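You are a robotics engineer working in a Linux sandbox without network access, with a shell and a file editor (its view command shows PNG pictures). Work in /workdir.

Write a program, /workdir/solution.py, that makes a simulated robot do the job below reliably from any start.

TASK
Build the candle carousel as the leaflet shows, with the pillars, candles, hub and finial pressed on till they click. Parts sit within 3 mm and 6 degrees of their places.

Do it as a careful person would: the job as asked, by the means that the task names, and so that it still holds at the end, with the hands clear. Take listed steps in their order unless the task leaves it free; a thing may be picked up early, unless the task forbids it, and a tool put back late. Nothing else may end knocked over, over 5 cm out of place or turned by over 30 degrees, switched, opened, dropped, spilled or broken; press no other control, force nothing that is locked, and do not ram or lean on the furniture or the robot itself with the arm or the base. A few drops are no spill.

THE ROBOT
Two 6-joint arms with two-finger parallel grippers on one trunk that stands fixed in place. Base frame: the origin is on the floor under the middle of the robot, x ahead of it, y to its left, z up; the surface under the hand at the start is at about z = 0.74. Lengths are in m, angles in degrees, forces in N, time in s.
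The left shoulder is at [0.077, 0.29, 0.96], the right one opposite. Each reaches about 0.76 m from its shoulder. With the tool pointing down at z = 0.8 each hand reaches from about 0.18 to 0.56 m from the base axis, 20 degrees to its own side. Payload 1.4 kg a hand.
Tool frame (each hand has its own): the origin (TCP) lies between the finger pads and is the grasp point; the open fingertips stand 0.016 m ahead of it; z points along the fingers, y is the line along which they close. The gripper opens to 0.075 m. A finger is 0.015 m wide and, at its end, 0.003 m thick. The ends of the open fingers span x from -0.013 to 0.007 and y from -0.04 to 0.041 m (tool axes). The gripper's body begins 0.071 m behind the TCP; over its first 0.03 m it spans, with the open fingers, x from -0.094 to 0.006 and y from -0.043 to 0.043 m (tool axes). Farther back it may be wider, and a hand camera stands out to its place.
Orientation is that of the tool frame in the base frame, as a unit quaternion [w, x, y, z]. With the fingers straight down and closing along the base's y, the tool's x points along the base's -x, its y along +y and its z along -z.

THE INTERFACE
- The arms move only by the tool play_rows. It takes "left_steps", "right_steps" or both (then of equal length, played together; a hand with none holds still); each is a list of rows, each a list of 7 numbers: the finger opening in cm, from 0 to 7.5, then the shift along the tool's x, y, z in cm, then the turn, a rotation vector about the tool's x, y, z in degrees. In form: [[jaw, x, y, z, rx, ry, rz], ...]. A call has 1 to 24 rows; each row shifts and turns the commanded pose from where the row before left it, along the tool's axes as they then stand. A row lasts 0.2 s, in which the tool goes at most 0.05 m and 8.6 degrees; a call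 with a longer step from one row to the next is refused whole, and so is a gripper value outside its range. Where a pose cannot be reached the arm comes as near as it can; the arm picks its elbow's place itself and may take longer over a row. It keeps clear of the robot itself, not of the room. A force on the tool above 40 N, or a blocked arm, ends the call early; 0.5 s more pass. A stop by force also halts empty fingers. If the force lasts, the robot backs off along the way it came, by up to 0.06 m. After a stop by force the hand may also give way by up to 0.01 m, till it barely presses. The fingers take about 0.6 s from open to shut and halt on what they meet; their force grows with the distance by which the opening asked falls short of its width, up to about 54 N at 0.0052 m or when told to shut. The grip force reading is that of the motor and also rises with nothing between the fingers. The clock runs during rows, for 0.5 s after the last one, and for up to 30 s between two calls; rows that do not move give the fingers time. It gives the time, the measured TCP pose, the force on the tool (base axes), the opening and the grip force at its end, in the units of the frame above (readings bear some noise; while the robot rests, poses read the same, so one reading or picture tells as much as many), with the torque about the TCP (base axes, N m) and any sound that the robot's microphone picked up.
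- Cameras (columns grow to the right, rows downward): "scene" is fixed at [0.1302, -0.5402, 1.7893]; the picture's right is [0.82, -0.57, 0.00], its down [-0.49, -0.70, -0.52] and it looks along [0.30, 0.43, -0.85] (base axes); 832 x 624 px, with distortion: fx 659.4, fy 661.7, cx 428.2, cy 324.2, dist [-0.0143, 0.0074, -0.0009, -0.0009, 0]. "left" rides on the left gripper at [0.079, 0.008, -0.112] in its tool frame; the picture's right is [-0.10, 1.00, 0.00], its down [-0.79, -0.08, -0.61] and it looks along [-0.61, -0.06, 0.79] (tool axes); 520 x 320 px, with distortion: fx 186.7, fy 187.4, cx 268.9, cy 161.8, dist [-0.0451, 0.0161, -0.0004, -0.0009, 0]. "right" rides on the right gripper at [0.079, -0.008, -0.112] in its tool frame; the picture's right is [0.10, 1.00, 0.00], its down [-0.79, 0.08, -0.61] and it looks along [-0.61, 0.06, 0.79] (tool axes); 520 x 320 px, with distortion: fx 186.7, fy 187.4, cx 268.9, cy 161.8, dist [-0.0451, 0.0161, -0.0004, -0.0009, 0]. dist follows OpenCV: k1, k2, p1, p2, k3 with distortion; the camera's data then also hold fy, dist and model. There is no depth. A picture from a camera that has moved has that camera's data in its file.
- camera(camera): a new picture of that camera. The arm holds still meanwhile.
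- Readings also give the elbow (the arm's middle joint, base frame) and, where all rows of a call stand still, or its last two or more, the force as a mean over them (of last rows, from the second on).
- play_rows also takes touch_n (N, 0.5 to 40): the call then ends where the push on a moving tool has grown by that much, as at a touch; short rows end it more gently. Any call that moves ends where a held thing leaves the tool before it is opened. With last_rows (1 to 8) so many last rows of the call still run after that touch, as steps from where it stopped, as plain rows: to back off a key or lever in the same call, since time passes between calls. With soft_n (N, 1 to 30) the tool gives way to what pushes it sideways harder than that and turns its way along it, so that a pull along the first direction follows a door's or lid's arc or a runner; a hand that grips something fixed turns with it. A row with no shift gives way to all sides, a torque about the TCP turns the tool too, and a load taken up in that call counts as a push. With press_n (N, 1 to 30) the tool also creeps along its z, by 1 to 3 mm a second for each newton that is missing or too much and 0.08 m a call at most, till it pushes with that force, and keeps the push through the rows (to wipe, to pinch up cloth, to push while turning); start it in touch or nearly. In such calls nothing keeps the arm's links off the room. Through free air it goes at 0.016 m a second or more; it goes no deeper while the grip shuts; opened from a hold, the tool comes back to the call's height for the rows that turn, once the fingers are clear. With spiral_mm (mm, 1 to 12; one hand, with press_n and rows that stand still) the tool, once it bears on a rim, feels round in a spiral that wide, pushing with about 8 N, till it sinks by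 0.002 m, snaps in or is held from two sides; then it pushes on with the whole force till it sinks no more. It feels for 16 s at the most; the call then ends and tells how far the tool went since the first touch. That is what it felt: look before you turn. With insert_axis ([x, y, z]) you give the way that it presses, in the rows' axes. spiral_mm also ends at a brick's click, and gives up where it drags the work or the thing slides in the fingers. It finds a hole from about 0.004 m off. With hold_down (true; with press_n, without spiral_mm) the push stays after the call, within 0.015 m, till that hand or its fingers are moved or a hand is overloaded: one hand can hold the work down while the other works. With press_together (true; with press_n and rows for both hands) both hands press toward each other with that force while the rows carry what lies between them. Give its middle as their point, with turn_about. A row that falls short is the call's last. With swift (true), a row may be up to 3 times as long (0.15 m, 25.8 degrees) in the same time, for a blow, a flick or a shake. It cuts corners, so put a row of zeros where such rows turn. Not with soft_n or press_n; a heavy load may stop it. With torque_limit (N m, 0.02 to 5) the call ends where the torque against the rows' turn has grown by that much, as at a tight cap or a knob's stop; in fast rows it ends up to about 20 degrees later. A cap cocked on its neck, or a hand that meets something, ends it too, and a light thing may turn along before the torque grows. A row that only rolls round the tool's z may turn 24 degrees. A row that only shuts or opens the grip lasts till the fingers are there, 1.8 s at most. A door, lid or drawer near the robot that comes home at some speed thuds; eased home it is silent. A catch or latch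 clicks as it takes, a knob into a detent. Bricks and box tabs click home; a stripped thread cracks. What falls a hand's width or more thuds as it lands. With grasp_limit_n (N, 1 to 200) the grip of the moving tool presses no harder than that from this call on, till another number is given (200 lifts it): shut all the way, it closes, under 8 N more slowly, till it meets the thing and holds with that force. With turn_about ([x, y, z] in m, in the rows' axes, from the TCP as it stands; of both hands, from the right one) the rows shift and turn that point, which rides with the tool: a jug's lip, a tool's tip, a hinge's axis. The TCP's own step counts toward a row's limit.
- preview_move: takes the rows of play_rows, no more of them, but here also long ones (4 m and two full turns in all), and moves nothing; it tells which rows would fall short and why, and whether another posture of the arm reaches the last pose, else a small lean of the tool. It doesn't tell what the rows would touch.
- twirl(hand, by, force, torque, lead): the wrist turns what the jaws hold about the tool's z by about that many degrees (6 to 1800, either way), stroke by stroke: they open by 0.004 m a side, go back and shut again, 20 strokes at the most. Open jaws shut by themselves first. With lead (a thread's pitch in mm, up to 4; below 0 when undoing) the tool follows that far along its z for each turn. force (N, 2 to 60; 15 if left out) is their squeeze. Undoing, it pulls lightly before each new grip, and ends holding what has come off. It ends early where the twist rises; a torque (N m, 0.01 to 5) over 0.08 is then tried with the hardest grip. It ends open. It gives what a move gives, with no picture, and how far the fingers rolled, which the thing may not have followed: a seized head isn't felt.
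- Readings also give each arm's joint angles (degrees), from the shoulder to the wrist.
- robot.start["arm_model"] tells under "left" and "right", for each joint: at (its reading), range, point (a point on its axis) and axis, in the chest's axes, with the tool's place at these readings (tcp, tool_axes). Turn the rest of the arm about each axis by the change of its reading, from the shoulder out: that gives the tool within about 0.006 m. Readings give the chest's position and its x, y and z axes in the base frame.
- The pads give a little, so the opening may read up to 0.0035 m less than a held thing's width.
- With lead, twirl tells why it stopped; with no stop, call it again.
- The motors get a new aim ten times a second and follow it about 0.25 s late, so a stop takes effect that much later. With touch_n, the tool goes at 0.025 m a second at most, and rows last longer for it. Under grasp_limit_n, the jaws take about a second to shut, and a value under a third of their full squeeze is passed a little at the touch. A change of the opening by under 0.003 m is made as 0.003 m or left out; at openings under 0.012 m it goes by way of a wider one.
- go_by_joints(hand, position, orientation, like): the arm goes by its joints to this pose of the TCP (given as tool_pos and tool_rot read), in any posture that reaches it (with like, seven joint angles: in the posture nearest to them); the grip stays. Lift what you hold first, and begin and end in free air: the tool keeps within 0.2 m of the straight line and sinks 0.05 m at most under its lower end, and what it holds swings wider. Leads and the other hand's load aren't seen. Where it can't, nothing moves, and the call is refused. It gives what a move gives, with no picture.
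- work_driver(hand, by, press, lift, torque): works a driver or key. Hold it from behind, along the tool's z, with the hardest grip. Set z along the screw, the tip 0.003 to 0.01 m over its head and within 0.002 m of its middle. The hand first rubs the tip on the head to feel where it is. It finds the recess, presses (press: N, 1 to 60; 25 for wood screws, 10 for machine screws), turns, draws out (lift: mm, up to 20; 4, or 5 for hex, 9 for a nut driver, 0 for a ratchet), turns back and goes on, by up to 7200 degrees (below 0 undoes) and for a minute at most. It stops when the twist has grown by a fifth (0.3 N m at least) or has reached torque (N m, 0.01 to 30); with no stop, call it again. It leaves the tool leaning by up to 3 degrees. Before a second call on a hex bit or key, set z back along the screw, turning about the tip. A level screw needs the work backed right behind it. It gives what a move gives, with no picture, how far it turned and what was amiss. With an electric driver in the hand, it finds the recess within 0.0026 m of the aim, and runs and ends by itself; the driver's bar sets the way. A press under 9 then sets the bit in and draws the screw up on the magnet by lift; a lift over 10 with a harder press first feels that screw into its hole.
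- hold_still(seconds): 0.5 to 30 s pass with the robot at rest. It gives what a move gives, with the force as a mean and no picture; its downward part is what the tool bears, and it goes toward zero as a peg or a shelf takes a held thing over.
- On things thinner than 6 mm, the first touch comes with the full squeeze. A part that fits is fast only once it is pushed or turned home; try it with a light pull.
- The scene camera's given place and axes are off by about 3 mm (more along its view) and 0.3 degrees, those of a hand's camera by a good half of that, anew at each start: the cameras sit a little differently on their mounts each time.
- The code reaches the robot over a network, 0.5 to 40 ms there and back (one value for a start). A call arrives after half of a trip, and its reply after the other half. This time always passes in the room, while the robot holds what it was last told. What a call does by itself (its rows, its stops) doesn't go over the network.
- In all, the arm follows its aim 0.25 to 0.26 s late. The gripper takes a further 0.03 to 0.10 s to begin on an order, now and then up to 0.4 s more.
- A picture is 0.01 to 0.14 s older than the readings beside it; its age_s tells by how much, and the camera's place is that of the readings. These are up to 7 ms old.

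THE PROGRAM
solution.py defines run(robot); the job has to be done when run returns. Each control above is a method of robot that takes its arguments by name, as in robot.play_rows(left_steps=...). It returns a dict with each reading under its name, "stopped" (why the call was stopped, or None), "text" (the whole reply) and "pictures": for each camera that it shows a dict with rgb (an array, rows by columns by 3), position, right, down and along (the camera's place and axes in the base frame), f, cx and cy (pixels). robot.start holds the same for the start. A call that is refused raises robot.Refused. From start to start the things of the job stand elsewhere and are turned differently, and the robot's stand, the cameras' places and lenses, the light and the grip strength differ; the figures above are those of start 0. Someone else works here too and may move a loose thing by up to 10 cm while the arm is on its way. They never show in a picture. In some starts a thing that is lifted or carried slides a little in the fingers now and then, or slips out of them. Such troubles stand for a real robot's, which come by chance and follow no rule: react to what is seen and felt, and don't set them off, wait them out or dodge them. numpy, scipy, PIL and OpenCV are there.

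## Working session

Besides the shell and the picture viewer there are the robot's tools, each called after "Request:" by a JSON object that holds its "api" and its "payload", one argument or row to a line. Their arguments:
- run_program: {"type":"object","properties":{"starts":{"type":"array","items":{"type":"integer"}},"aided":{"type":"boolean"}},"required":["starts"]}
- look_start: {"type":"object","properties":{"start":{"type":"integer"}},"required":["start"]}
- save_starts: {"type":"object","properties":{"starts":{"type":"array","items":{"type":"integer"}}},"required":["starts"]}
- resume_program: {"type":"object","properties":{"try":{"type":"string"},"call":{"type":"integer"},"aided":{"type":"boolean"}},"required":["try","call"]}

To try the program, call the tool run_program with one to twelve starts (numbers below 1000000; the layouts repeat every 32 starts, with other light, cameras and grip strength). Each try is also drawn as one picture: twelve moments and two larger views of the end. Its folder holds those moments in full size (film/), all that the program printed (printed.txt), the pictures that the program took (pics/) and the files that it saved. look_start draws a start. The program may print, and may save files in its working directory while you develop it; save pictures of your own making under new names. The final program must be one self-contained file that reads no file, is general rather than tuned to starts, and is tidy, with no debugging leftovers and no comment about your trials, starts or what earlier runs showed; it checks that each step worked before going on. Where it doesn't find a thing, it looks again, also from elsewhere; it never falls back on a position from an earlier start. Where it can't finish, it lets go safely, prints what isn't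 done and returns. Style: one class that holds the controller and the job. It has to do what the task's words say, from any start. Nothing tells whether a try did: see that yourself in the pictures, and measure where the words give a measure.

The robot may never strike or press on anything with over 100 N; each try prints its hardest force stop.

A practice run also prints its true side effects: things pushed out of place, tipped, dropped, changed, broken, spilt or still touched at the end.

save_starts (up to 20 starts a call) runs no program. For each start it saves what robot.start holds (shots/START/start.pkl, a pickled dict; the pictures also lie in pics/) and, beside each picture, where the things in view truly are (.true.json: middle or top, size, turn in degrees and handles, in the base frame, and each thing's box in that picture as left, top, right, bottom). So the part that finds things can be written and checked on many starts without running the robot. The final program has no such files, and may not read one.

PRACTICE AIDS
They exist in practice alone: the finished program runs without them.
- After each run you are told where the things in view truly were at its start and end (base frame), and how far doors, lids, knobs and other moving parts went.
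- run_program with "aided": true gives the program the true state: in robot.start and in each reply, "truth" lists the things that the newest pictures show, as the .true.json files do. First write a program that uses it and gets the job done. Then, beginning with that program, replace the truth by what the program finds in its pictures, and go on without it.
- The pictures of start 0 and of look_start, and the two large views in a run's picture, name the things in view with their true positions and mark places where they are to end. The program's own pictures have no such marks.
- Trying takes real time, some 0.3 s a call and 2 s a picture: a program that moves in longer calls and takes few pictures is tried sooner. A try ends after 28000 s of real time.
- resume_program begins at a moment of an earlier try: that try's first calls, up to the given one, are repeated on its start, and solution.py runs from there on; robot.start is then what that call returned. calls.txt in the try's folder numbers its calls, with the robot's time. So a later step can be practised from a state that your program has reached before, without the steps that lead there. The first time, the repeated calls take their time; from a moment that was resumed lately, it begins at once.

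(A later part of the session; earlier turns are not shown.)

Request:
{"api": "run_program", "payload": {
  "starts": [1,2,3,4,5,6],
  "aided": true
}}

```text
start 1: the program ran to its end; ended at 701 s after 475 calls; force stops 0; side effects: carousel hub is still touched; picture: runs/041_start1/film.png
truly, at the start (base frame, m): carousel base middle [0.461, 0.112, 0.756], turned -83.0 degrees; turntable middle [0.363, -0.421, 0.83], turned 88.0 degrees; fir tree middle [0.464, -0.14, 0.771], turned 153.0 degrees; fir tree middle [0.223, -0.295, 0.771], turned 89.0 degrees; fir tree middle [0.376, -0.248, 0.751], turned -176.0 degrees; three-armed yoke middle [0.627, -0.281, 0.752], turned 162.0 degrees; vane middle [0.299, 0.591, 0.747], turned -157.0 degrees; vane middle [0.34, 0.39, 0.767], turned 0.0 degrees; vane middle [0.201, 0.334, 0.747], turned -81.0 degrees; vane middle [0.575, 0.588, 0.747], turned 144.0 degrees; vane middle [0.601, 0.389, 0.747], turned 17.0 degrees; vane middle [0.49, 0.315, 0.767], turned 0.0 degrees; pillar middle [0.386, -0.059, 0.825], turned -88.0 degrees; candle middle [0.331, -0.06, 0.783], turned -88.0 degrees; pillar middle [0.387, -0.111, 0.825], turned -88.0 degrees; candle middle [0.332, -0.112, 0.783], turned -88.0 degrees
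truly, at the end (base frame, m): carousel base middle [0.461, 0.112, 0.756], turned -83.0 degrees; turntable middle [0.46, 0.113, 0.845], turned -163.0 degrees; fir tree middle [0.45, 0.145, 0.801], turned -166.0 degrees; fir tree middle [0.437, 0.087, 0.801], turned -104.0 degrees; fir tree middle [0.494, 0.105, 0.802], turned 45.0 degrees; three-armed yoke middle [0.453, 0.096, 0.901], turned 157.0 degrees; vane middle [0.203, 0.639, 0.744], turned -66.0 degrees; vane middle [0.34, 0.39, 0.767], turned 0.0 degrees; vane middle [0.195, 0.334, 0.744], turned -74.0 degrees; vane middle [0.454, 0.589, 0.747], turned 41.0 degrees; vane middle [0.601, 0.389, 0.747], turned 17.0 degrees; vane middle [0.49, 0.315, 0.767], turned 0.0 degrees; pillar middle [0.416, 0.171, 0.823], turned -77.0 degrees; candle middle [0.52, 0.034, 0.797], turned -57.0 degrees; pillar middle [0.432, 0.045, 0.823], turned -92.0 degrees; candle middle [0.363, 0.1, 0.797], turned -47.0 degrees
t=f(*a,**k); return s.last
           ~^^^^^^^^
           ~~~~~~~~~~~~^^
Refused: row 1 steps farther than a row can; nothing moved

real 509s robot 701s clicks 4

start 2: the program ran to its end; ended at 1089 s after 901 calls; force stops 0; side effects: carousel vane1 is still touched; picture: runs/041_start2/film.png
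truly, at the start (base frame, m): carousel base middle [0.484, 0.085, 0.756], turned -93.0 degrees; turntable middle [0.371, -0.399, 0.83], turned 169.0 degrees; fir tree middle [0.481, -0.083, 0.771], turned -109.0 degrees; fir tree middle [0.296, -0.286, 0.771], turned 3.0 degrees; fir tree middle [0.267, -0.195, 0.771], turned 130.0 degrees; three-armed yoke middle [0.623, -0.345, 0.752], turned -58.0 degrees; vane middle [0.365, 0.554, 0.747], turned -17.0 degrees; vane middle [0.371, 0.385, 0.767], turned -3.0 degrees; vane middle [0.367, 0.31, 0.767], turned -3.0 degrees; vane middle [0.598, 0.54, 0.747], turned 75.0 degrees; vane middle [0.601, 0.296, 0.747], turned -146.0 degrees; vane middle [0.59, 0.387, 0.747], turned -134.0 degrees; pillar middle [0.423, -0.078, 0.825], turned -90.0 degrees; candle middle [0.368, -0.078, 0.783], turned -90.0 degrees; pillar middle [0.423, -0.13, 0.825], turned -90.0 degrees; candle middle [0.368, -0.13, 0.783], turned -90.0 degrees
truly, at the end (base frame, m): carousel base middle [0.484, 0.084, 0.756], turned -93.0 degrees; turntable middle [0.483, 0.084, 0.844], turned -7.0 degrees; fir tree middle [0.515, 0.098, 0.802], turned -49.0 degrees; fir tree middle [0.456, 0.105, 0.801], turned 66.0 degrees; fir tree middle [0.48, 0.051, 0.801], turned -87.0 degrees; three-armed yoke middle [0.476, 0.1, 0.901], turned 27.0 degrees; vane middle [0.548, 0.112, 0.962], turned 24.0 degrees; vane middle [0.425, 0.127, 0.96], turned 143.0 degrees; vane middle [0.418, 0.056, 0.961], turned -157.0 degrees; vane middle [0.491, 0.154, 0.962], turned 84.0 degrees; vane middle [0.58, 0.32, 0.747], turned -123.0 degrees; vane middle [0.475, 0.014, 0.961], turned -96.0 degrees; pillar middle [0.45, 0.149, 0.823], turned -58.0 degrees;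 candle middle [0.386, 0.089, 0.797], turned -69.0 degrees; pillar middle [0.445, 0.023, 0.823], turned -74.0 degrees; candle middle [0.537, 0.167, 0.797], turned -83.0 degrees
t=f(*a,**k); return s.last
           ~^^^^^^^^
           ~~~~~~~~~~~~^^
Refused: row 1 steps farther than a row can; nothing moved

real 816s robot 1088s clicks 7

start 3: the program ran to its end; ended at 344 s after 220 calls; force stops 0; side effects: none; picture: runs/041_start3/film.png
truly, at the start (base frame, m): carousel base middle [0.561, 0.004, 0.756], turned -88.0 degrees; turntable middle [0.413, -0.47, 0.83], turned 81.0 degrees; fir tree middle [0.56, -0.161, 0.771], turned 166.0 degrees; fir tree middle [0.619, -0.203, 0.771], turned -131.0 degrees; fir tree middle [0.311, -0.231, 0.771], turned -164.0 degrees; three-armed yoke middle [0.668, -0.379, 0.752], turned -84.0 degrees; vane middle [0.446, 0.421, 0.751], turned 84.0 degrees; vane middle [0.345, 0.231, 0.747], turned 107.0 degrees; vane middle [0.44, 0.215, 0.767], turned 0.0 degrees; vane middle [0.59, 0.365, 0.767], turned 0.0 degrees; vane middle [0.712, 0.232, 0.747], turned 56.0 degrees; vane middle [0.718, 0.464, 0.747], turned 130.0 degrees; pillar middle [0.468, -0.183, 0.825], turned -100.0 degrees; candle middle [0.414, -0.174, 0.783], turned -100.0 degrees; pillar middle [0.46, -0.235, 0.825], turned -100.0 degrees; candle middle [0.406, -0.225, 0.783], turned -100.0 degrees
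truly, at the end (base frame, m): carousel base middle [0.553, 0.008, 0.756], turned -88.0 degrees; turntable middle [0.54, 0.041, 0.849], turned 143.0 degrees; fir tree middle [0.56, -0.161, 0.771], turned 166.0 degrees; fir tree middle [0.619, -0.203, 0.771], turned -131.0 degrees; fir tree middle [0.311, -0.231, 0.771], turned -164.0 degrees; three-armed yoke middle [0.668, -0.379, 0.752], turned -84.0 degrees; vane middle [0.446, 0.421, 0.751], turned 84.0 degrees; vane middle [0.345, 0.231, 0.747], turned 107.0 degrees; vane middle [0.44, 0.215, 0.767], turned 0.0 degrees; vane middle [0.59, 0.365, 0.767], turned 0.0 degrees; vane middle [0.768, 0.37, 0.747], turned -93.0 degrees; vane middle [0.718, 0.464, 0.747], turned 130.0 degrees; pillar middle [0.468, -0.183, 0.825], turned -100.0 degrees; candle middle [0.414, -0.174, 0.783], turned -100.0 degrees; pillar middle [0.46, -0.235, 0.825], turned -100.0 degrees; candle middle [0.406, -0.225, 0.783], turned -100.0 degrees
Not built in: 1 x turntable, 3 x tree, 3 x pillar, 3 x candle, 1 x yoke, 1 x hub, 6 x vane, 1 x finial
real 262s robot 344s clicks 0

start 4: the program ran to its end; ended at 1454 s after 1107 calls; force stops 0; side effects: none; picture: runs/041_start4/film.png
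truly, at the start (base frame, m): carousel base middle [0.505, 0.009, 0.756], turned -95.0 degrees; turntable middle [0.433, -0.53, 0.83], turned -122.0 degrees; fir tree middle [0.638, -0.242, 0.771], turned 84.0 degrees; fir tree middle [0.355, -0.104, 0.752], turned 1.0 degrees; fir tree middle [0.319, -0.215, 0.771], turned 107.0 degrees; three-armed yoke middle [0.651, -0.385, 0.752], turned -78.0 degrees; vane middle [0.342, 0.392, 0.755], turned -64.0 degrees; vane middle [0.44, 0.29, 0.767], turned 0.0 degrees; vane middle [0.44, 0.215, 0.767], turned 0.0 degrees; vane middle [0.431, 0.429, 0.751], turned 80.0 degrees; vane middle [0.755, 0.37, 0.747], turned 43.0 degrees; vane middle [0.681, 0.059, 0.747], turned -83.0 degrees; pillar middle [0.473, -0.178, 0.825], turned -90.0 degrees; candle middle [0.418, -0.178, 0.783], turned -90.0 degrees; pillar middle [0.473, -0.23, 0.825], turned -90.0 degrees; candle middle [0.418, -0.23, 0.783], turned -90.0 degrees
truly, at the end (base frame, m): carousel base middle [0.504, 0.009, 0.756], turned -95.0 degrees; turntable middle [0.504, 0.009, 0.844], turned -30.0 degrees; fir tree middle [0.487, -0.021, 0.801], turned 94.0 degrees; fir tree middle [0.487, 0.038, 0.801], turned 171.0 degrees; three-armed yoke middle [0.496, 0.025, 0.901], turned 25.0 degrees; vane middle [0.492, 0.079, 0.962], turned 100.0 degrees; vane middle [0.45, -0.037, 0.962], turned -140.0 degrees; vane middle [0.517, -0.061, 0.962], turned -80.0 degrees; vane middle [0.558, 0.054, 0.962], turned 40.0 degrees; vane middle [0.571, -0.015, 0.962], turned -20.0 degrees; vane middle [0.437, 0.033, 0.962], turned 160.0 degrees; pillar middle [0.474, 0.075, 0.823], turned -75.0 degrees; candle middle [0.561, 0.089, 0.797], turned -81.0 degrees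; pillar middle [0.463, -0.051, 0.823], turned -70.0 degrees; candle middle [0.407, 0.017, 0.797], turned -61.0 degrees; pillar middle [0.577, 0.003, 0.823], turned -35.0 degrees
All parts are built in.
real 1093s robot 1454s clicks 8

start 5: the program ran to its end; ended at 249 s after 163 calls; force stops 0; side effects: carousel tree1 is still touched; picture: runs/041_start5/film.png
truly, at the start (base frame, m): carousel base middle [0.455, -0.012, 0.756], turned -86.0 degrees; turntable middle [0.364, -0.455, 0.83], turned -136.0 degrees; fir tree middle [0.227, 0.08, 0.771], turned 156.0 degrees; fir tree middle [0.432, -0.332, 0.771], turned 83.0 degrees; fir tree middle [0.448, -0.412, 0.771], turned -9.0 degrees; three-armed yoke middle [0.575, -0.266, 0.752], turned 85.0 degrees; vane middle [0.35, 0.402, 0.751], turned 79.0 degrees; vane middle [0.248, 0.428, 0.754], turned -80.0 degrees; vane middle [0.34, 0.215, 0.767], turned 0.0 degrees; vane middle [0.593, 0.361, 0.747], turned -86.0 degrees; vane middle [0.49, 0.29, 0.767], turned 0.0 degrees; vane middle [0.54, 0.179, 0.747], turned 6.0 degrees; pillar middle [0.352, -0.186, 0.825], turned -91.0 degrees; candle middle [0.297, -0.185, 0.783], turned -91.0 degrees; pillar middle [0.351, -0.238, 0.825], turned -91.0 degrees; candle middle [0.296, -0.237, 0.783], turned -91.0 degrees
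truly, at the end (base frame, m): carousel base middle [0.455, -0.012, 0.756], turned -86.0 degrees; turntable middle [0.455, -0.012, 0.844], turned -76.0 degrees; fir tree middle [0.422, -0.021, 0.801], turned 104.0 degrees; fir tree middle [0.253, -0.584, 1.161], turned -71.0 degrees; fir tree middle [0.478, -0.037, 0.802], turned 106.0 degrees; three-armed yoke middle [0.575, -0.266, 0.752], turned 85.0 degrees; vane middle [0.35, 0.402, 0.751], turned 79.0 degrees; vane middle [0.248, 0.428, 0.754], turned -80.0 degrees; vane middle [0.34, 0.215, 0.767], turned 0.0 degrees; vane middle [0.593, 0.361, 0.747], turned -86.0 degrees; vane middle [0.49, 0.29, 0.767], turned 0.0 degrees; vane middle [0.327, 0.564, 0.747], turned 153.0 degrees; pillar middle [0.352, -0.186, 0.825], turned -91.0 degrees; candle middle [0.297, -0.185, 0.783], turned -91.0 degrees; pillar middle [0.351, -0.238, 0.825], turned -91.0 degrees; candle middle [0.296, -0.237, 0.783], turned -91.0 degrees
Not built in: 1 x tree, 3 x pillar, 3 x candle, 1 x yoke, 1 x hub, 6 x vane, 1 x finial
real 232s robot 249s clicks 0

start 6: the program ran to its end; ended at 952 s after 725 calls; force stops 1, the hardest at 40 N; side effects: none; picture: runs/041_start6/film.png
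truly, at the start (base frame, m): carousel base middle [0.409, 0.116, 0.756], turned -88.0 degrees; turntable middle [0.249, -0.38, 0.83], turned -160.0 degrees; fir tree middle [0.424, -0.086, 0.771], turned 174.0 degrees; fir tree middle [0.52, -0.143, 0.771], turned -56.0 degrees; fir tree middle [0.212, -0.134, 0.771], turned -46.0 degrees; three-armed yoke middle [0.515, -0.316, 0.752], turned 64.0 degrees; vane middle [0.34, 0.465, 0.767], turned 0.0 degrees; vane middle [0.222, 0.13, 0.747], turned -95.0 degrees; vane middle [0.363, 0.384, 0.755], turned 38.0 degrees; vane middle [0.49, 0.465, 0.767], turned 0.0 degrees; vane middle [0.401, 0.579, 0.747], turned 156.0 degrees; vane middle [0.565, 0.282, 0.747], turned -6.0 degrees; pillar middle [0.373, -0.078, 0.825], turned -90.0 degrees; candle middle [0.318, -0.078, 0.783], turned -90.0 degrees; pillar middle [0.373, -0.13, 0.825], turned -90.0 degrees; candle middle [0.318, -0.13, 0.783], turned -90.0 degrees
truly, at the end (base frame, m): carousel base middle [0.409, 0.116, 0.756], turned -88.0 degrees; turntable middle [0.409, 0.116, 0.844], turned 30.0 degrees; fir tree middle [0.375, 0.116, 0.801], turned -123.0 degrees; fir tree middle [0.426, 0.145, 0.802], turned 37.0 degrees; three-armed yoke middle [0.4, 0.099, 0.901], turned 152.0 degrees; vane middle [0.468, 0.156, 0.962], turned 34.0 degrees; vane middle [0.414, 0.045, 0.962], turned -86.0 degrees; vane middle [0.473, 0.085, 0.962], turned -26.0 degrees; vane middle [0.403, 0.186, 0.962], turned 94.0 degrees; vane middle [0.351, 0.076, 0.961], turned -146.0 degrees; vane middle [0.345, 0.146, 0.962], turned 154.0 degrees; pillar middle [0.482, 0.119, 0.823], turned -113.0 degrees; candle middle [0.455, 0.203, 0.797], turned -78.0 degrees; pillar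 middle [0.37, 0.177, 0.823], turned -72.0 degrees; candle middle [0.462, 0.033, 0.797], turned -22.0 degrees; pillar middle [0.376, 0.051, 0.823], turned -38.0 degrees
All parts are built in.
real 678s robot 952s clicks 8
```

```bash
cd /workdir; wc -l src/*; cat lg.sh; cat dev.py; cat solution.py
```

```text
      0 src/__pycache__
     91 src/a2_kinematics.py
    108 src/a_geometry.py
     53 src/b2_parts.py
    158 src/b_shapes.py
    117 src/c_camera.py
    188 src/d2_detect.py
    148 src/d_fit.py
    131 src/e2_grips.py
    138 src/e_body.py
    313 src/f_control.py
    163 src/g_find.py
    197 src/h_plan.py
    378 src/i_job.py
   2183 total
#!/bin/bash
# lg.sh RUN pattern [from] [count] [width]
f=$(ls -d /workdir/runs/$(printf %03d $1)_*)/log.txt
grep -n -E "$2" $f | sed 's/  */ /g; s/\[ /[/g' | tail -n +${3:-1} | head -${4:-60} | cut -c1-${5:-170}
"""development helpers: logging subclass, overlays"""
import sys,os,time,pickle; sys.path.insert(0,'/workdir')
from job import *
np.set_printoptions(precision=1,suppress=True,linewidth=190)
def draw(view,things,scale=2,crop=None,only=None,col=(0,255,255)):
    im=cv2.resize(np.clip(view.image[...,::-1],0,255).astype(np.uint8),None,fx=scale,fy=scale,interpolation=cv2.INTER_CUBIC)
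    eye=view.T[:3,3]; solids=[(t.shape,t.T) for t in things]
    for t,(sh,T) in zip(things,solids):
        if only is not None and t not in only: continue
        p,_=outline_points(sh,apply(inv(T),eye)); p=apply(T,p)
        uv=project(view,p); ok=in_picture(view,uv)
        if not ok.any(): continue
        p=p[ok];uv=uv[ok]
        dep=cast(solids,eye,unit(p-eye))[0]
        for u in uv[dep>np.linalg.norm(p-eye,axis=1)-1e-3]:
            x,y=np.round((u+0.5)*scale-0.5).astype(int); im[y:y+1+(scale>4),x:x+1+(scale>4)]=col
    if crop is not None:
        x,y,w=crop; pad=int(w*scale)+2
        im=cv2.copyMakeBorder(im,pad,pad,pad,pad,0); x0=int((np.clip(x,0,view.image.shape[1])-w/2)*scale)+pad;y0=int((np.clip(y,0,view.image.shape[0])-w/2)*scale)+pad
        im=im[y0:y0+int(w*scale),x0:x0+int(w*scale)]
    return im
def tile(ims,cols,out='/workdir/v/m.png'):
    h=max(i.shape[0] for i in ims);w=max(i.shape[1] for i in ims);rows=(len(ims)+cols-1)//cols
    M=np.zeros((rows*h,cols*w,3),np.uint8)
    for k,i in enumerate(ims): M[k//cols*h:k//cols*h+i.shape[0],k%cols*w:k%cols*w+i.shape[1]]=i
    cv2.imwrite(out,M)
def extra(r):
    std=('t:','left_','right_','chest','left joints','right joints')
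    return ' | '.join(l for l in r['text'].split('\n') if l and not l.startswith(std) and (not l.startswith('stops so') or r['stopped']))
def mm(d): return np.r_[d[:3]/MM,d[3:]/DEG]
class Counted:
    def __init__(s,r): s.r=r; s.calls=0; s.start=r.start; s.Refused=r.Refused; s.spent=0
    def __getattr__(s,n):
        f=getattr(s.r,n)
        def g(*a,**k):
            s.calls+=1; t=time.time()
            try:
                s.last=f(*a,**k); return s.last
            finally: s.spent+=time.time()-t
        return g
class _P(pickle.Pickler):
    def persistent_id(s,o):
        if isinstance(o,Shape):
            for k,v in _shapes().items():
                if v is o: return k
class _U(pickle.Unpickler):
    def persistent_load(s,k): return _shapes()[k]
def _shapes(): return {**SHAPES,'f0':FINGER_SHAPES[0],'f1':FINGER_SHAPES[1],'palm':PALM_SHAPE}
class Halt(Exception): pass
MAXTROUBLE,MAXREAL,STOPAT=12,3300,()
class Dev(Carousel):
    def checkpoint(s,name):
        d={k:v for k,v in s.__dict__.items() if k not in('robot','f','last','survey','tried')}; d['tried']=[]; d['calls']=s.robot.calls
        _P(open(f'{name}.ck','wb')).dump(d); s.p('CHECKPOINT',name,'call',s.robot.calls,'real %.0f robot %.0f'%(time.time()-s.t0,s.robot.spent))
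    @classmethod
    def restore(c,robot,path):
        s=c.__new__(c); s.__dict__.update(_U(open(path,'rb')).load()); s.robot=Counted(robot); s.robot.calls=s.calls; s.troubles=0; s.__dict__.setdefault('setbacks',0)
        if 'pressings' not in s.__dict__:
            s.pressings={t:(.1 if t.kind=='pillar' else 1.5) for t in s.kit if t.seat}
            for k,(h,ps,dp,f) in SEATS.items():
                for p,at in zip(s.seats[k],ps): p.at,p.depth,p.force=at,dp,f; p.__dict__.pop('clicks',None)
        s.__dict__.setdefault('clicks',0); s.f=open('log.txt','w'); s.t0=time.time(); os.makedirs('looks',exist_ok=True)
        seen=set()
        def walk(o):
            if id(o) in seen: return
            seen.add(id(o))
            if isinstance(o,Frame) and len(o.rows): o.error=s.state[o.rows[0]:o.rows[-1]+1]
            if isinstance(o,(list,tuple,set)): [walk(x) for x in o]
            elif isinstance(o,dict): [walk(x) for x in list(o.values())+list(o)]
            elif hasattr(o,'__dataclass_fields__') and not isinstance(o,Shape): [walk(x) for x in vars(o).values()]
        walk([v for k,v in s.__dict__.items() if k not in('robot','f')])
        if int(os.path.basename(os.path.dirname(path))[:3])<27:
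            for a in s.arms:
                for j in ((0,5) if a.name=='left' else (4,)):
                    k=a.hand.rows[j]; s.state[k]*=-1; s.covariance[k]*=-1; s.covariance[:,k]*=-1
                a.hand.basis=error_basis(a,a.joints)
        return s
    verbose=True
    def __init__(s,robot):
        s.f=open('log.txt','w'); s.n=0; s.t0=time.time(); s.t=0; os.makedirs('looks',exist_ok=True)
        super().__init__(Counted(robot))
    def note(s,*a):
        if a[0]=='STEP':
            s.f.write('\n'); s.checkpoint('c%d'%s.robot.calls); s.tried=[]
        s.p('  ',*a)
        s.troubles=getattr(s,'troubles',0)+(a[0] in('TROUBLE','REPRESS'))
        if s.troubles>MAXTROUBLE or time.time()-s.t0>MAXREAL or a[0]=='STEP' and a[1] in STOPAT or os.path.exists('/workdir/STOP'): raise Halt(a)
    def p(s,*a): print(f'[{s.t:.0f}]',*a,file=s.f,flush=True)
    def play(s,arm,targets,**o):
        try: r=super().play(arm,targets,**o)
        except Trouble:
            r=s.robot.last; s.p('HELD UP',r['stopped'],extra(r),arm.hand.T[:3,3]/MM,r[arm.name+'_ft_force']); raise
        s.t=r['t']; s.last=r
        pickle.dump((arm.name,arm.foot,arm.command,arm.hand.anchor,arm.hand.T,r[arm.name+'_ft_force'],r[arm.name+'_ft_torque'],r['t'],bool(o)),open('plays.pkl','ab'))
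        if s.verbose or extra(r): s.p(' play',arm.name[0],len(targets),o or '','at',arm.hand.T[:3,3]/MM,'w',round(arm.opening/MM,1),extra(r))
        return r
    def picture(s,arm=None):
        v=super().picture(arm); s.n+=1; v.cache['n']=s.n; return v
    def snap(s,v,tag=''):
        th=s.things+s.robot_parts
        pickle.dump(dict(image=np.clip(v.image,0,255).astype(np.uint8),K=v.K,dist=v.dist,T=v.T,tag=tag,things=[(t.kind,t.T) for t in th],hands=[a.hand.T for a in s.arms]),open(f'looks/{v.cache["n"]:03d}.pkl','wb'))
    def align(s,v):
        arm=next((a for a in s.arms if a.camera is v.camera),None); before=arm.hand.T if arm else s.scene.T; t=time.time()
        super().align(v); f=v.cache['found']
        s.p('LOOK',v.cache['n'],arm.name if arm else 'scene','moved',mm(gap(before,arm.hand.T if arm else s.scene.T)),'%.2fs'%(time.time()-t),' '.join('%s %.2f/%d'%(o.thing.kind[:4],*agreement([o])) for o in f if len(o.points)>15 and (agreement([o])[0]<.55 or arm and o.thing is arm.load)))
        s.snap(v); return v
def load_look(path):
    d=pickle.load(open(path,'rb')); v=View(d['image'].astype(np.float32),d['K'],d['dist'],Frame(d['T'])); th=[];k=0
    for kind,T in d['things']:
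        sh=FINGER_SHAPES[k%2] if kind=='finger' else PALM_SHAPE if kind=='palm' else SHAPES[kind]; k+=kind=='finger'
        th.append(Frame(T,None,kind,sh))
    return v,th,d
import sys; sys.path.insert(0,'/workdir')
import os
os.environ['OMP_NUM_THREADS']=os.environ['OPENBLAS_NUM_THREADS']='1'
from dev import *
import traceback
RESUME=None
def run(robot):
    if RESUME: s=Dev.restore(robot,'/workdir/runs/'+RESUME); s.survey=lambda:None
    else: s=Dev(robot)
    s.verbose=False; import job; job.print=lambda *a: None if a[0]=='Setback:' else print(*a)
    try: s.run()
    except Halt as h: print('HALT',h)
    except Exception: s.p(traceback.format_exc()); print(traceback.format_exc()[-300:])
    print('real %.0fs robot %.0fs clicks %d'%(time.time()-s.t0,s.t,s.clicks))wc: src/__pycache__: Is a directory
```

```bash
cd /workdir; cat src/f_control.py
```

```text
from e_body import *
# ---------------------------------------------------------------- the controller and the job

WIDE, EMPTY = 0.075, 0.003
POKE, REGRIP = 60 * DEG, 4.0     # the rotor's turn by one poke, and the cost of gripping anew
SURVEY = ((0.22, 0.12), (0.1, 0.1), (0.12, 0.44), (0.36, 0.42))     # from the table's near edge and to the side
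KIT = {"leaflet": 1, "base": 1, "tray": 1, "rack": 1, "yoke": 1, "turntable": 1, "block": 1, "hub": 1, "pillar": 3,
       "candle": 3, "vane": 6, "tree": 3, "finial": 1}


class Trouble(Exception):
    """A step that did not work as planned."""


@dataclass(eq=False)
class Arm:
    name: str
    foot: np.ndarray
    hand: Frame                 # anchored at the reading
    camera: Frame
    fingers: list
    command: np.ndarray
    jaw: float = WIDE
    opening: float = WIDE
    joints: np.ndarray = None
    load: Frame = None


@dataclass(order=True)
class Sighting:
    """A pose that a picture suggests for a thing, with the share of its edges that are seen there."""
    merit: float = 0
    share: float = 0
    T: np.ndarray = field(default=None, compare=False)
    holder: Frame = field(default=None, compare=False)
    size: int = field(default=0, compare=False)


@dataclass
class Station:
    """A place for a part, after a turn of the rotor: by arm and grip, the cost of holding it there and the tool's pose."""
    place: Place
    turn: float
    penalty: float
    costs: np.ndarray
    tools: np.ndarray


@dataclass(eq=False)
class Move:
    """One carry (or, with no grip, drag) of a part to a place, after a turn of the rotor.

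    `hold` is the tool's pose in the part's frame.
    """
    cost: float = np.inf
    part: Frame = None
    arm: Arm = None
    grip: Grip = None
    hold: np.ndarray = None
    place: Place = None
    turn: float = 0.0

    def __lt__(self, other):
        return self.cost < other.cost


class Carousel:
    """Finds the kit's parts, builds the carousel from them and checks each step."""

    def __init__(self, robot):
        self.robot = robot
        self.state, self.covariance, self.used = np.zeros(330), np.zeros((330, 330)), 0
        self.things, self.robot_parts, self.clicks = [], [], 0
        self.arms = [self.make_arm(name, robot.start) for name in HANDS]
        self.scene = self.track(Frame(camera_pose(robot.start["pictures"]["scene"])), spread(3, 0.3, 4))
        self.kit = [Frame(pose(), None, kind, SHAPES[kind]) for kind, count in KIT.items() for _ in range(count)]
        self.table, self.rng, self.tried = np.array([(0.35, -0.5), (0.8, 0.6)]), np.random.default_rng(0), []
        self.probe, self.fallen, self.pressings, self.setbacks = Frame(pose()), set(), {}, 0
        self.seats = {kind: [Place(self.first(host), at, depth, force) for at in poses]
                      for kind, (host, poses, depth, force) in SEATS.items()}
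        self.read(robot.start)

    def first(self, kind):
        return next(thing for thing in self.kit if thing.kind == kind)

    def other(self, arm):
        return self.arms[1 - self.arms.index(arm)]

    def make_arm(self, name, start):
        reading = tool_pose(start, name)
        hand = self.track(Frame(reading), ARM_SPREAD)
        hand.error[6:10] = SAG
        camera = self.track(Frame(inv(reading) @ camera_pose(start["pictures"][name]), hand), spread(1.8, 0.2))
        fingers = [Frame(pose(), hand, "finger", shape) for shape in FINGER_SHAPES]
        self.robot_parts += fingers + [Frame(pose(), hand, "palm", PALM_SHAPE)]
        foot = np.add(start["chest position"], start["arm_model"][name]["point"][0])
        return Arm(name, foot, hand, camera, fingers, reading)

    # ------------------------------------------------------------ the joint estimate

    def track(self, frame, deviations):
        """Let the frame's error start afresh at zero with these standard deviations."""
        if not len(frame.rows):
            frame.rows = np.arange(self.used, self.used + len(deviations))
            frame.error, frame.basis = self.state[self.used:self.used + len(deviations)], np.eye(6, len(deviations))
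            self.used += len(deviations)
        frame.error[:] = self.covariance[frame.rows] = self.covariance[:, frame.rows] = 0
        self.loosen(frame, deviations)
        return frame

    def loosen(self, frame, deviations):
        self.covariance[frame.rows, frame.rows] += deviations ** 2

    def assume(self, thing, T, parent, deviations, pivot=None):
        """Take the thing to have pose T and to move with that parent; it may be turned about its pivot."""
        thing.parent, thing.anchor = parent, T if parent is None else inv(parent.T) @ T
        self.track(thing, deviations)
        thing.basis[:3, 3:] = skew(thing.anchor[:3, :3] @ (thing.shape.centre if pivot is None else pivot))

    def doubt(self, frame):
        """Standard deviations of the frame's pose in its parent."""
        return np.sqrt(np.diag(frame.basis @ self.covariance[np.ix_(frame.rows, frame.rows)] @ frame.basis.T))

    def fit(self, views, wanted, free, reaches, prior=None):
        """Move the free frames till the wanted things' outlines lie on the pictures' edges.

        Returns the outlines, and the rows and information with which `learn` narrows the covariance.
        """
        rows = np.concatenate([frame.rows for frame in free])
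        prior = self.state.copy() if prior is None else prior
        spread_of, found, information = self.covariance[np.ix_(rows, rows)], [], np.zeros((len(rows), len(rows)))
        for stage, reach in enumerate(reaches):
            if stage % 2 == 0:
                found = [o for view in views for o in outlines(view, wanted, self.things + self.robot_parts, reach=reach)]
            for _ in range(2 if found else 0):
                rates, offsets, trust = edge_equations(found, free, reach)
                drift = (self.state - prior)[rows]
                offsets = offsets + rates @ drift
                for scale in (reach, 0.5 * reach, max(0.6, 0.3 * reach)):
                    weight = trust / (1 + ((offsets - rates @ drift) / scale) ** 2) ** 2 / max(1, reach / 2) ** 2
                    information = rates.T @ (rates * weight[:, None])
                    gain = np.linalg.solve(np.eye(len(rows)) + information @ spread_of, rates.T @ (weight * offsets))
                    drift = spread_of @ gain
                self.state[:] = prior + self.covariance[:, rows] @ gain
        for outline in found:
            match(outline, 1.5)
        return found, (rows, information)

    def learn(self, rows, information):
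        columns = self.covariance[:, rows]
        self.covariance -= columns @ np.linalg.solve(np.eye(len(rows)) + information @ columns[rows],
                                                     information) @ columns.T
        self.covariance = (self.covariance + self.covariance.T) / 2

    # ------------------------------------------------------------ moving

    def read(self, reply):
        """Take over the readings of both arms."""
        for arm in self.arms:
            joints = np.delete(reply[arm.name + "_joint angles"], 2) * DEG
            if arm.joints is not None:
                rows, kept = arm.hand.rows[-6:], math.exp(-np.linalg.norm(joints - arm.joints) / (25 * DEG))
                self.state[rows] *= kept
                self.covariance[rows] *= kept
                self.covariance[:, rows] *= kept
                self.covariance[rows, rows] += (1 - kept ** 2) * SLACK ** 2
            arm.joints, arm.opening = joints, reply[arm.name + "_opening"]
            arm.hand.anchor, arm.hand.basis = tool_pose(reply, arm.name), error_basis(arm, joints)
            for finger, sign in zip(arm.fingers, (1, -1)):
                finger.anchor = pose(sign * arm.opening / 2 * Y)

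    def play(self, arm, targets, pressing=False, **options):
        """Command the tool through these poses, one row each. Returns the last reply."""
        for first in range(0, len(targets), 24):
            rows = []
            for T in targets[first:first + 24]:
                step = inv(arm.command) @ T
                row = np.r_[100 * arm.jaw, 100 * step[:3, 3], rotvec(step[:3, :3]) / DEG].round(2)
                arm.command = arm.command @ pose(row[1:4] / 100, rot(row[4:] * DEG))
                rows.append(row.tolist())
            reply = self.robot.play_rows(**{arm.name + "_steps": rows}, **options)
            self.read(reply)
            heard = "".join(reply["text"].split("heard:")[1:])
            self.clicks += heard.count("snap") + heard.count("click") - heard.count("pop")
            if arm.load and arm.opening < EMPTY:
                raise Trouble(f"the {arm.load.kind} slipped out")
            if reply["stopped"] or "out of reach" in reply["text"]:
                arm.command = arm.hand.anchor
                if not pressing:
                    raise Trouble(f"the {arm.name} arm was held up")
                break
        return reply

    def glide(self, arm, goal, stride=0.012, **options):
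        """Move the tool straight to a true pose."""
        return self.play(arm, line(arm.command, reading_for(arm, goal), stride), **options)

    def set_jaw(self, arm, jaw):
        arm.jaw = min(jaw, WIDE)
        self.play(arm, [arm.command])

    def settle(self, arm, goal, across=0.5 * MM, along=1.5 * MM, point=np.zeros(3), tries=6):
        """Creep till a point that rides with the tool is where it would be at the goal, despite friction."""
        for _ in range(tries):
            miss = apply(goal, point) - apply(arm.hand.T, point)
            if np.linalg.norm(miss[:2]) < across and abs(miss[2]) < along:
                break
            turn = 0.5 * gap(arm.hand.T, goal)[3:]
            shift = miss * (1, 1, 0.8) - np.cross(turn, goal[:3, :3] @ point)
            self.play(arm, line(arm.command, nudged(arm.command, np.r_[shift, turn]), 0.006))

    def rotor(self):
        """The built-in things that turn with the turntable."""
        return [thing for thing in self.things if thing.seat
                and any(frame.kind == "turntable" for frame, _, _ in lineage(thing))]

    def turning(self, turn):
        """The motion of the rotor when it is turned so far."""
        axle = self.seats["turntable"][0].T
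        return axle @ spin(turn) @ inv(axle)

    def solids(self, ignored=None, turn=0.0):
        """What an arm has to keep clear of, also as it would stand after a turn of the rotor."""
        rotor, motion = self.rotor() if turn else (), self.turning(turn)
        return [(TRUNK, pose())] + [(thing.shape, motion @ thing.T if thing in rotor else thing.T)
                                    for thing in self.things if thing is not ignored]

    def room(self, arm, q, balls, solids):
        """The arm's clearance from the solids and from the other arm in each of these postures."""
        other = self.other(arm)
        centres, radii = body_balls(arm, q, balls)
        theirs, their_radii = body_balls(other, other.joints[None], BULK)
        ours, our_radii = body_balls(arm, q, BULK)
        apart = np.linalg.norm(ours[:, :, None] - theirs[0], axis=-1) - our_radii[:, None] - their_radii
        return np.minimum(clearance(centres, radii, solids), apart.min((1, 2)))

    def route(self, arm, goal):
        """A clear way to a true pose, as postures with their clearances."""
        balls = hand_balls(max(arm.jaw, arm.opening))
        balls = np.vstack([balls, load_balls(arm.load)]) if arm.load else balls
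        solids, start = self.solids(arm.load), arm.hand.T
        (first, last), (_, slack) = joints_for(arm, np.array([start, goal]))
        if slack < -3 * DEG:
            raise Trouble(f"out of the {arm.name} arm's reach")
        ends = self.room(arm, np.array([first, last]), balls, solids)
        for batch, plans in enumerate(via_postures(arm, start, goal, self.rng)):
            paths = [posture_path(arm, [first, *vias, last]) for vias in plans]
            rooms = np.split(self.room(arm, np.vstack([q for q, _ in paths]), balls, solids),
                             np.cumsum([len(q) for q, _ in paths])[:-1])
            options = []
            for (q, travelled), room in zip(paths, rooms):
                away = np.maximum(np.array([travelled, travelled[-1] - travelled]) - 0.06, 0)
                needed = np.minimum((np.minimum(ends - 2 * MM, 0.8 * ends)[:, None] + 0.15 * away).min(0), (14 - batch) * MM)
                if (room >= needed).all():
                    options.append(((np.diff(travelled) / stride_for(room[1:])).sum(), q, travelled, room))
            if options:
                return min(options, key=lambda option: option[0])[1:]
        raise Trouble(f"no clear way for the {arm.name} arm")

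    def travel(self, arm, goal):
        """Move to a true pose around whatever stands in the way, slowly where there is little room."""
        q, travelled, room = self.route(arm, goal)
        stride = np.minimum(stride_for(room), 0.012 + 0.4 * np.minimum(travelled, travelled[-1] - travelled))
        clock = np.r_[0, np.cumsum(np.diff(travelled) / np.minimum(stride[1:], stride[:-1]))]
        ticks = np.linspace(0, clock[-1], math.ceil(clock[-1] + 0.01) + 1)[1:]
        q = np.stack([np.interp(ticks, clock, column) for column in q.T], 1)
        self.play(arm, list(reading_for(arm, linkage(arm, q)[2])))
        arm.command = nudged(arm.command, 0.3 * gap(arm.command, arm.hand.anchor))

    def park(self, arm):
        if np.abs(arm.joints - PARKED).max() > 10 * DEG:
            self.travel(arm, linkage(arm, PARKED)[2])

    # ------------------------------------------------------------ looking

    def picture(self, arm=None):
        name = arm.name if arm else "scene"
        return make_view(self.robot.camera(camera=name)["pictures"][name], arm.camera if arm else self.scene)

    def look(self, arm=None):
        return self.align(self.picture(arm))

    def align(self, view):
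        """Bring the estimate into line with a picture."""
        arm, prior = next((arm for arm in self.arms if arm.camera is view.camera), None), self.state.copy()
        wanted = self.things + (arm.fingers if arm and not arm.load else [])
        free = list({frame: 0 for end in wanted + [view.camera] for frame, _, _ in lineage(end) if len(frame.rows)})
        for thing in self.things:
            self.loosen(thing, spread(0.1, 0.05, 0.03))
        unsure = self.doubt(arm.hand)[3:].max() / DEG if arm else 0
        if unsure > 0.6:
            fixed = [thing for thing in wanted if thing.parent is not arm.hand]
            turn = best_turn(view, outlines(view, fixed, self.things + self.robot_parts, 6, 8), min(6, 2.5 * unsure))
            nudge = gap(arm.hand.T, view.T @ pose(R=rot(turn)) @ inv(arm.camera.local))
            pull = self.covariance[:, arm.hand.rows] @ arm.hand.basis.T
            self.state += pull @ np.linalg.solve(arm.hand.basis @ pull[arm.hand.rows], nudge)
        found, evidence = self.fit([view], wanted, free, (6, 4, 3, 2, 1.5) if unsure > 0.6 else (4, 3, 2, 1.5), prior)
        self.learn(*evidence)
        view.cache["found"] = found
        return view

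    def find_spin(self, view, thing, most):
        """Spin a thing, with what it bears, by the angle up to `most` at which a picture shows most of their edges."""
        riders = [rider for rider in self.things if any(frame is thing for frame, _, _ in lineage(rider))]
        anchors, merits = thing.anchor @ spin(np.arange(-most, most + 0.01, 3 * DEG)), []
        for thing.anchor in anchors:
            found = outlines(view, riders, self.things + self.robot_parts)
            for outline in found:
                match(outline, 2)
            merits.append(sum((o.trust * np.exp(-(o.offsets / 2.5) ** 2) - 0.3).sum() for o in found))
        self.note("spin", thing.kind, round(3 * int(np.argmax(merits)) - most / DEG), np.array(merits).astype(int) - int(max(merits)))
        thing.anchor = anchors[np.argmax(merits)]
        self.loosen(thing, spread(0, 0, 0, 3))
```

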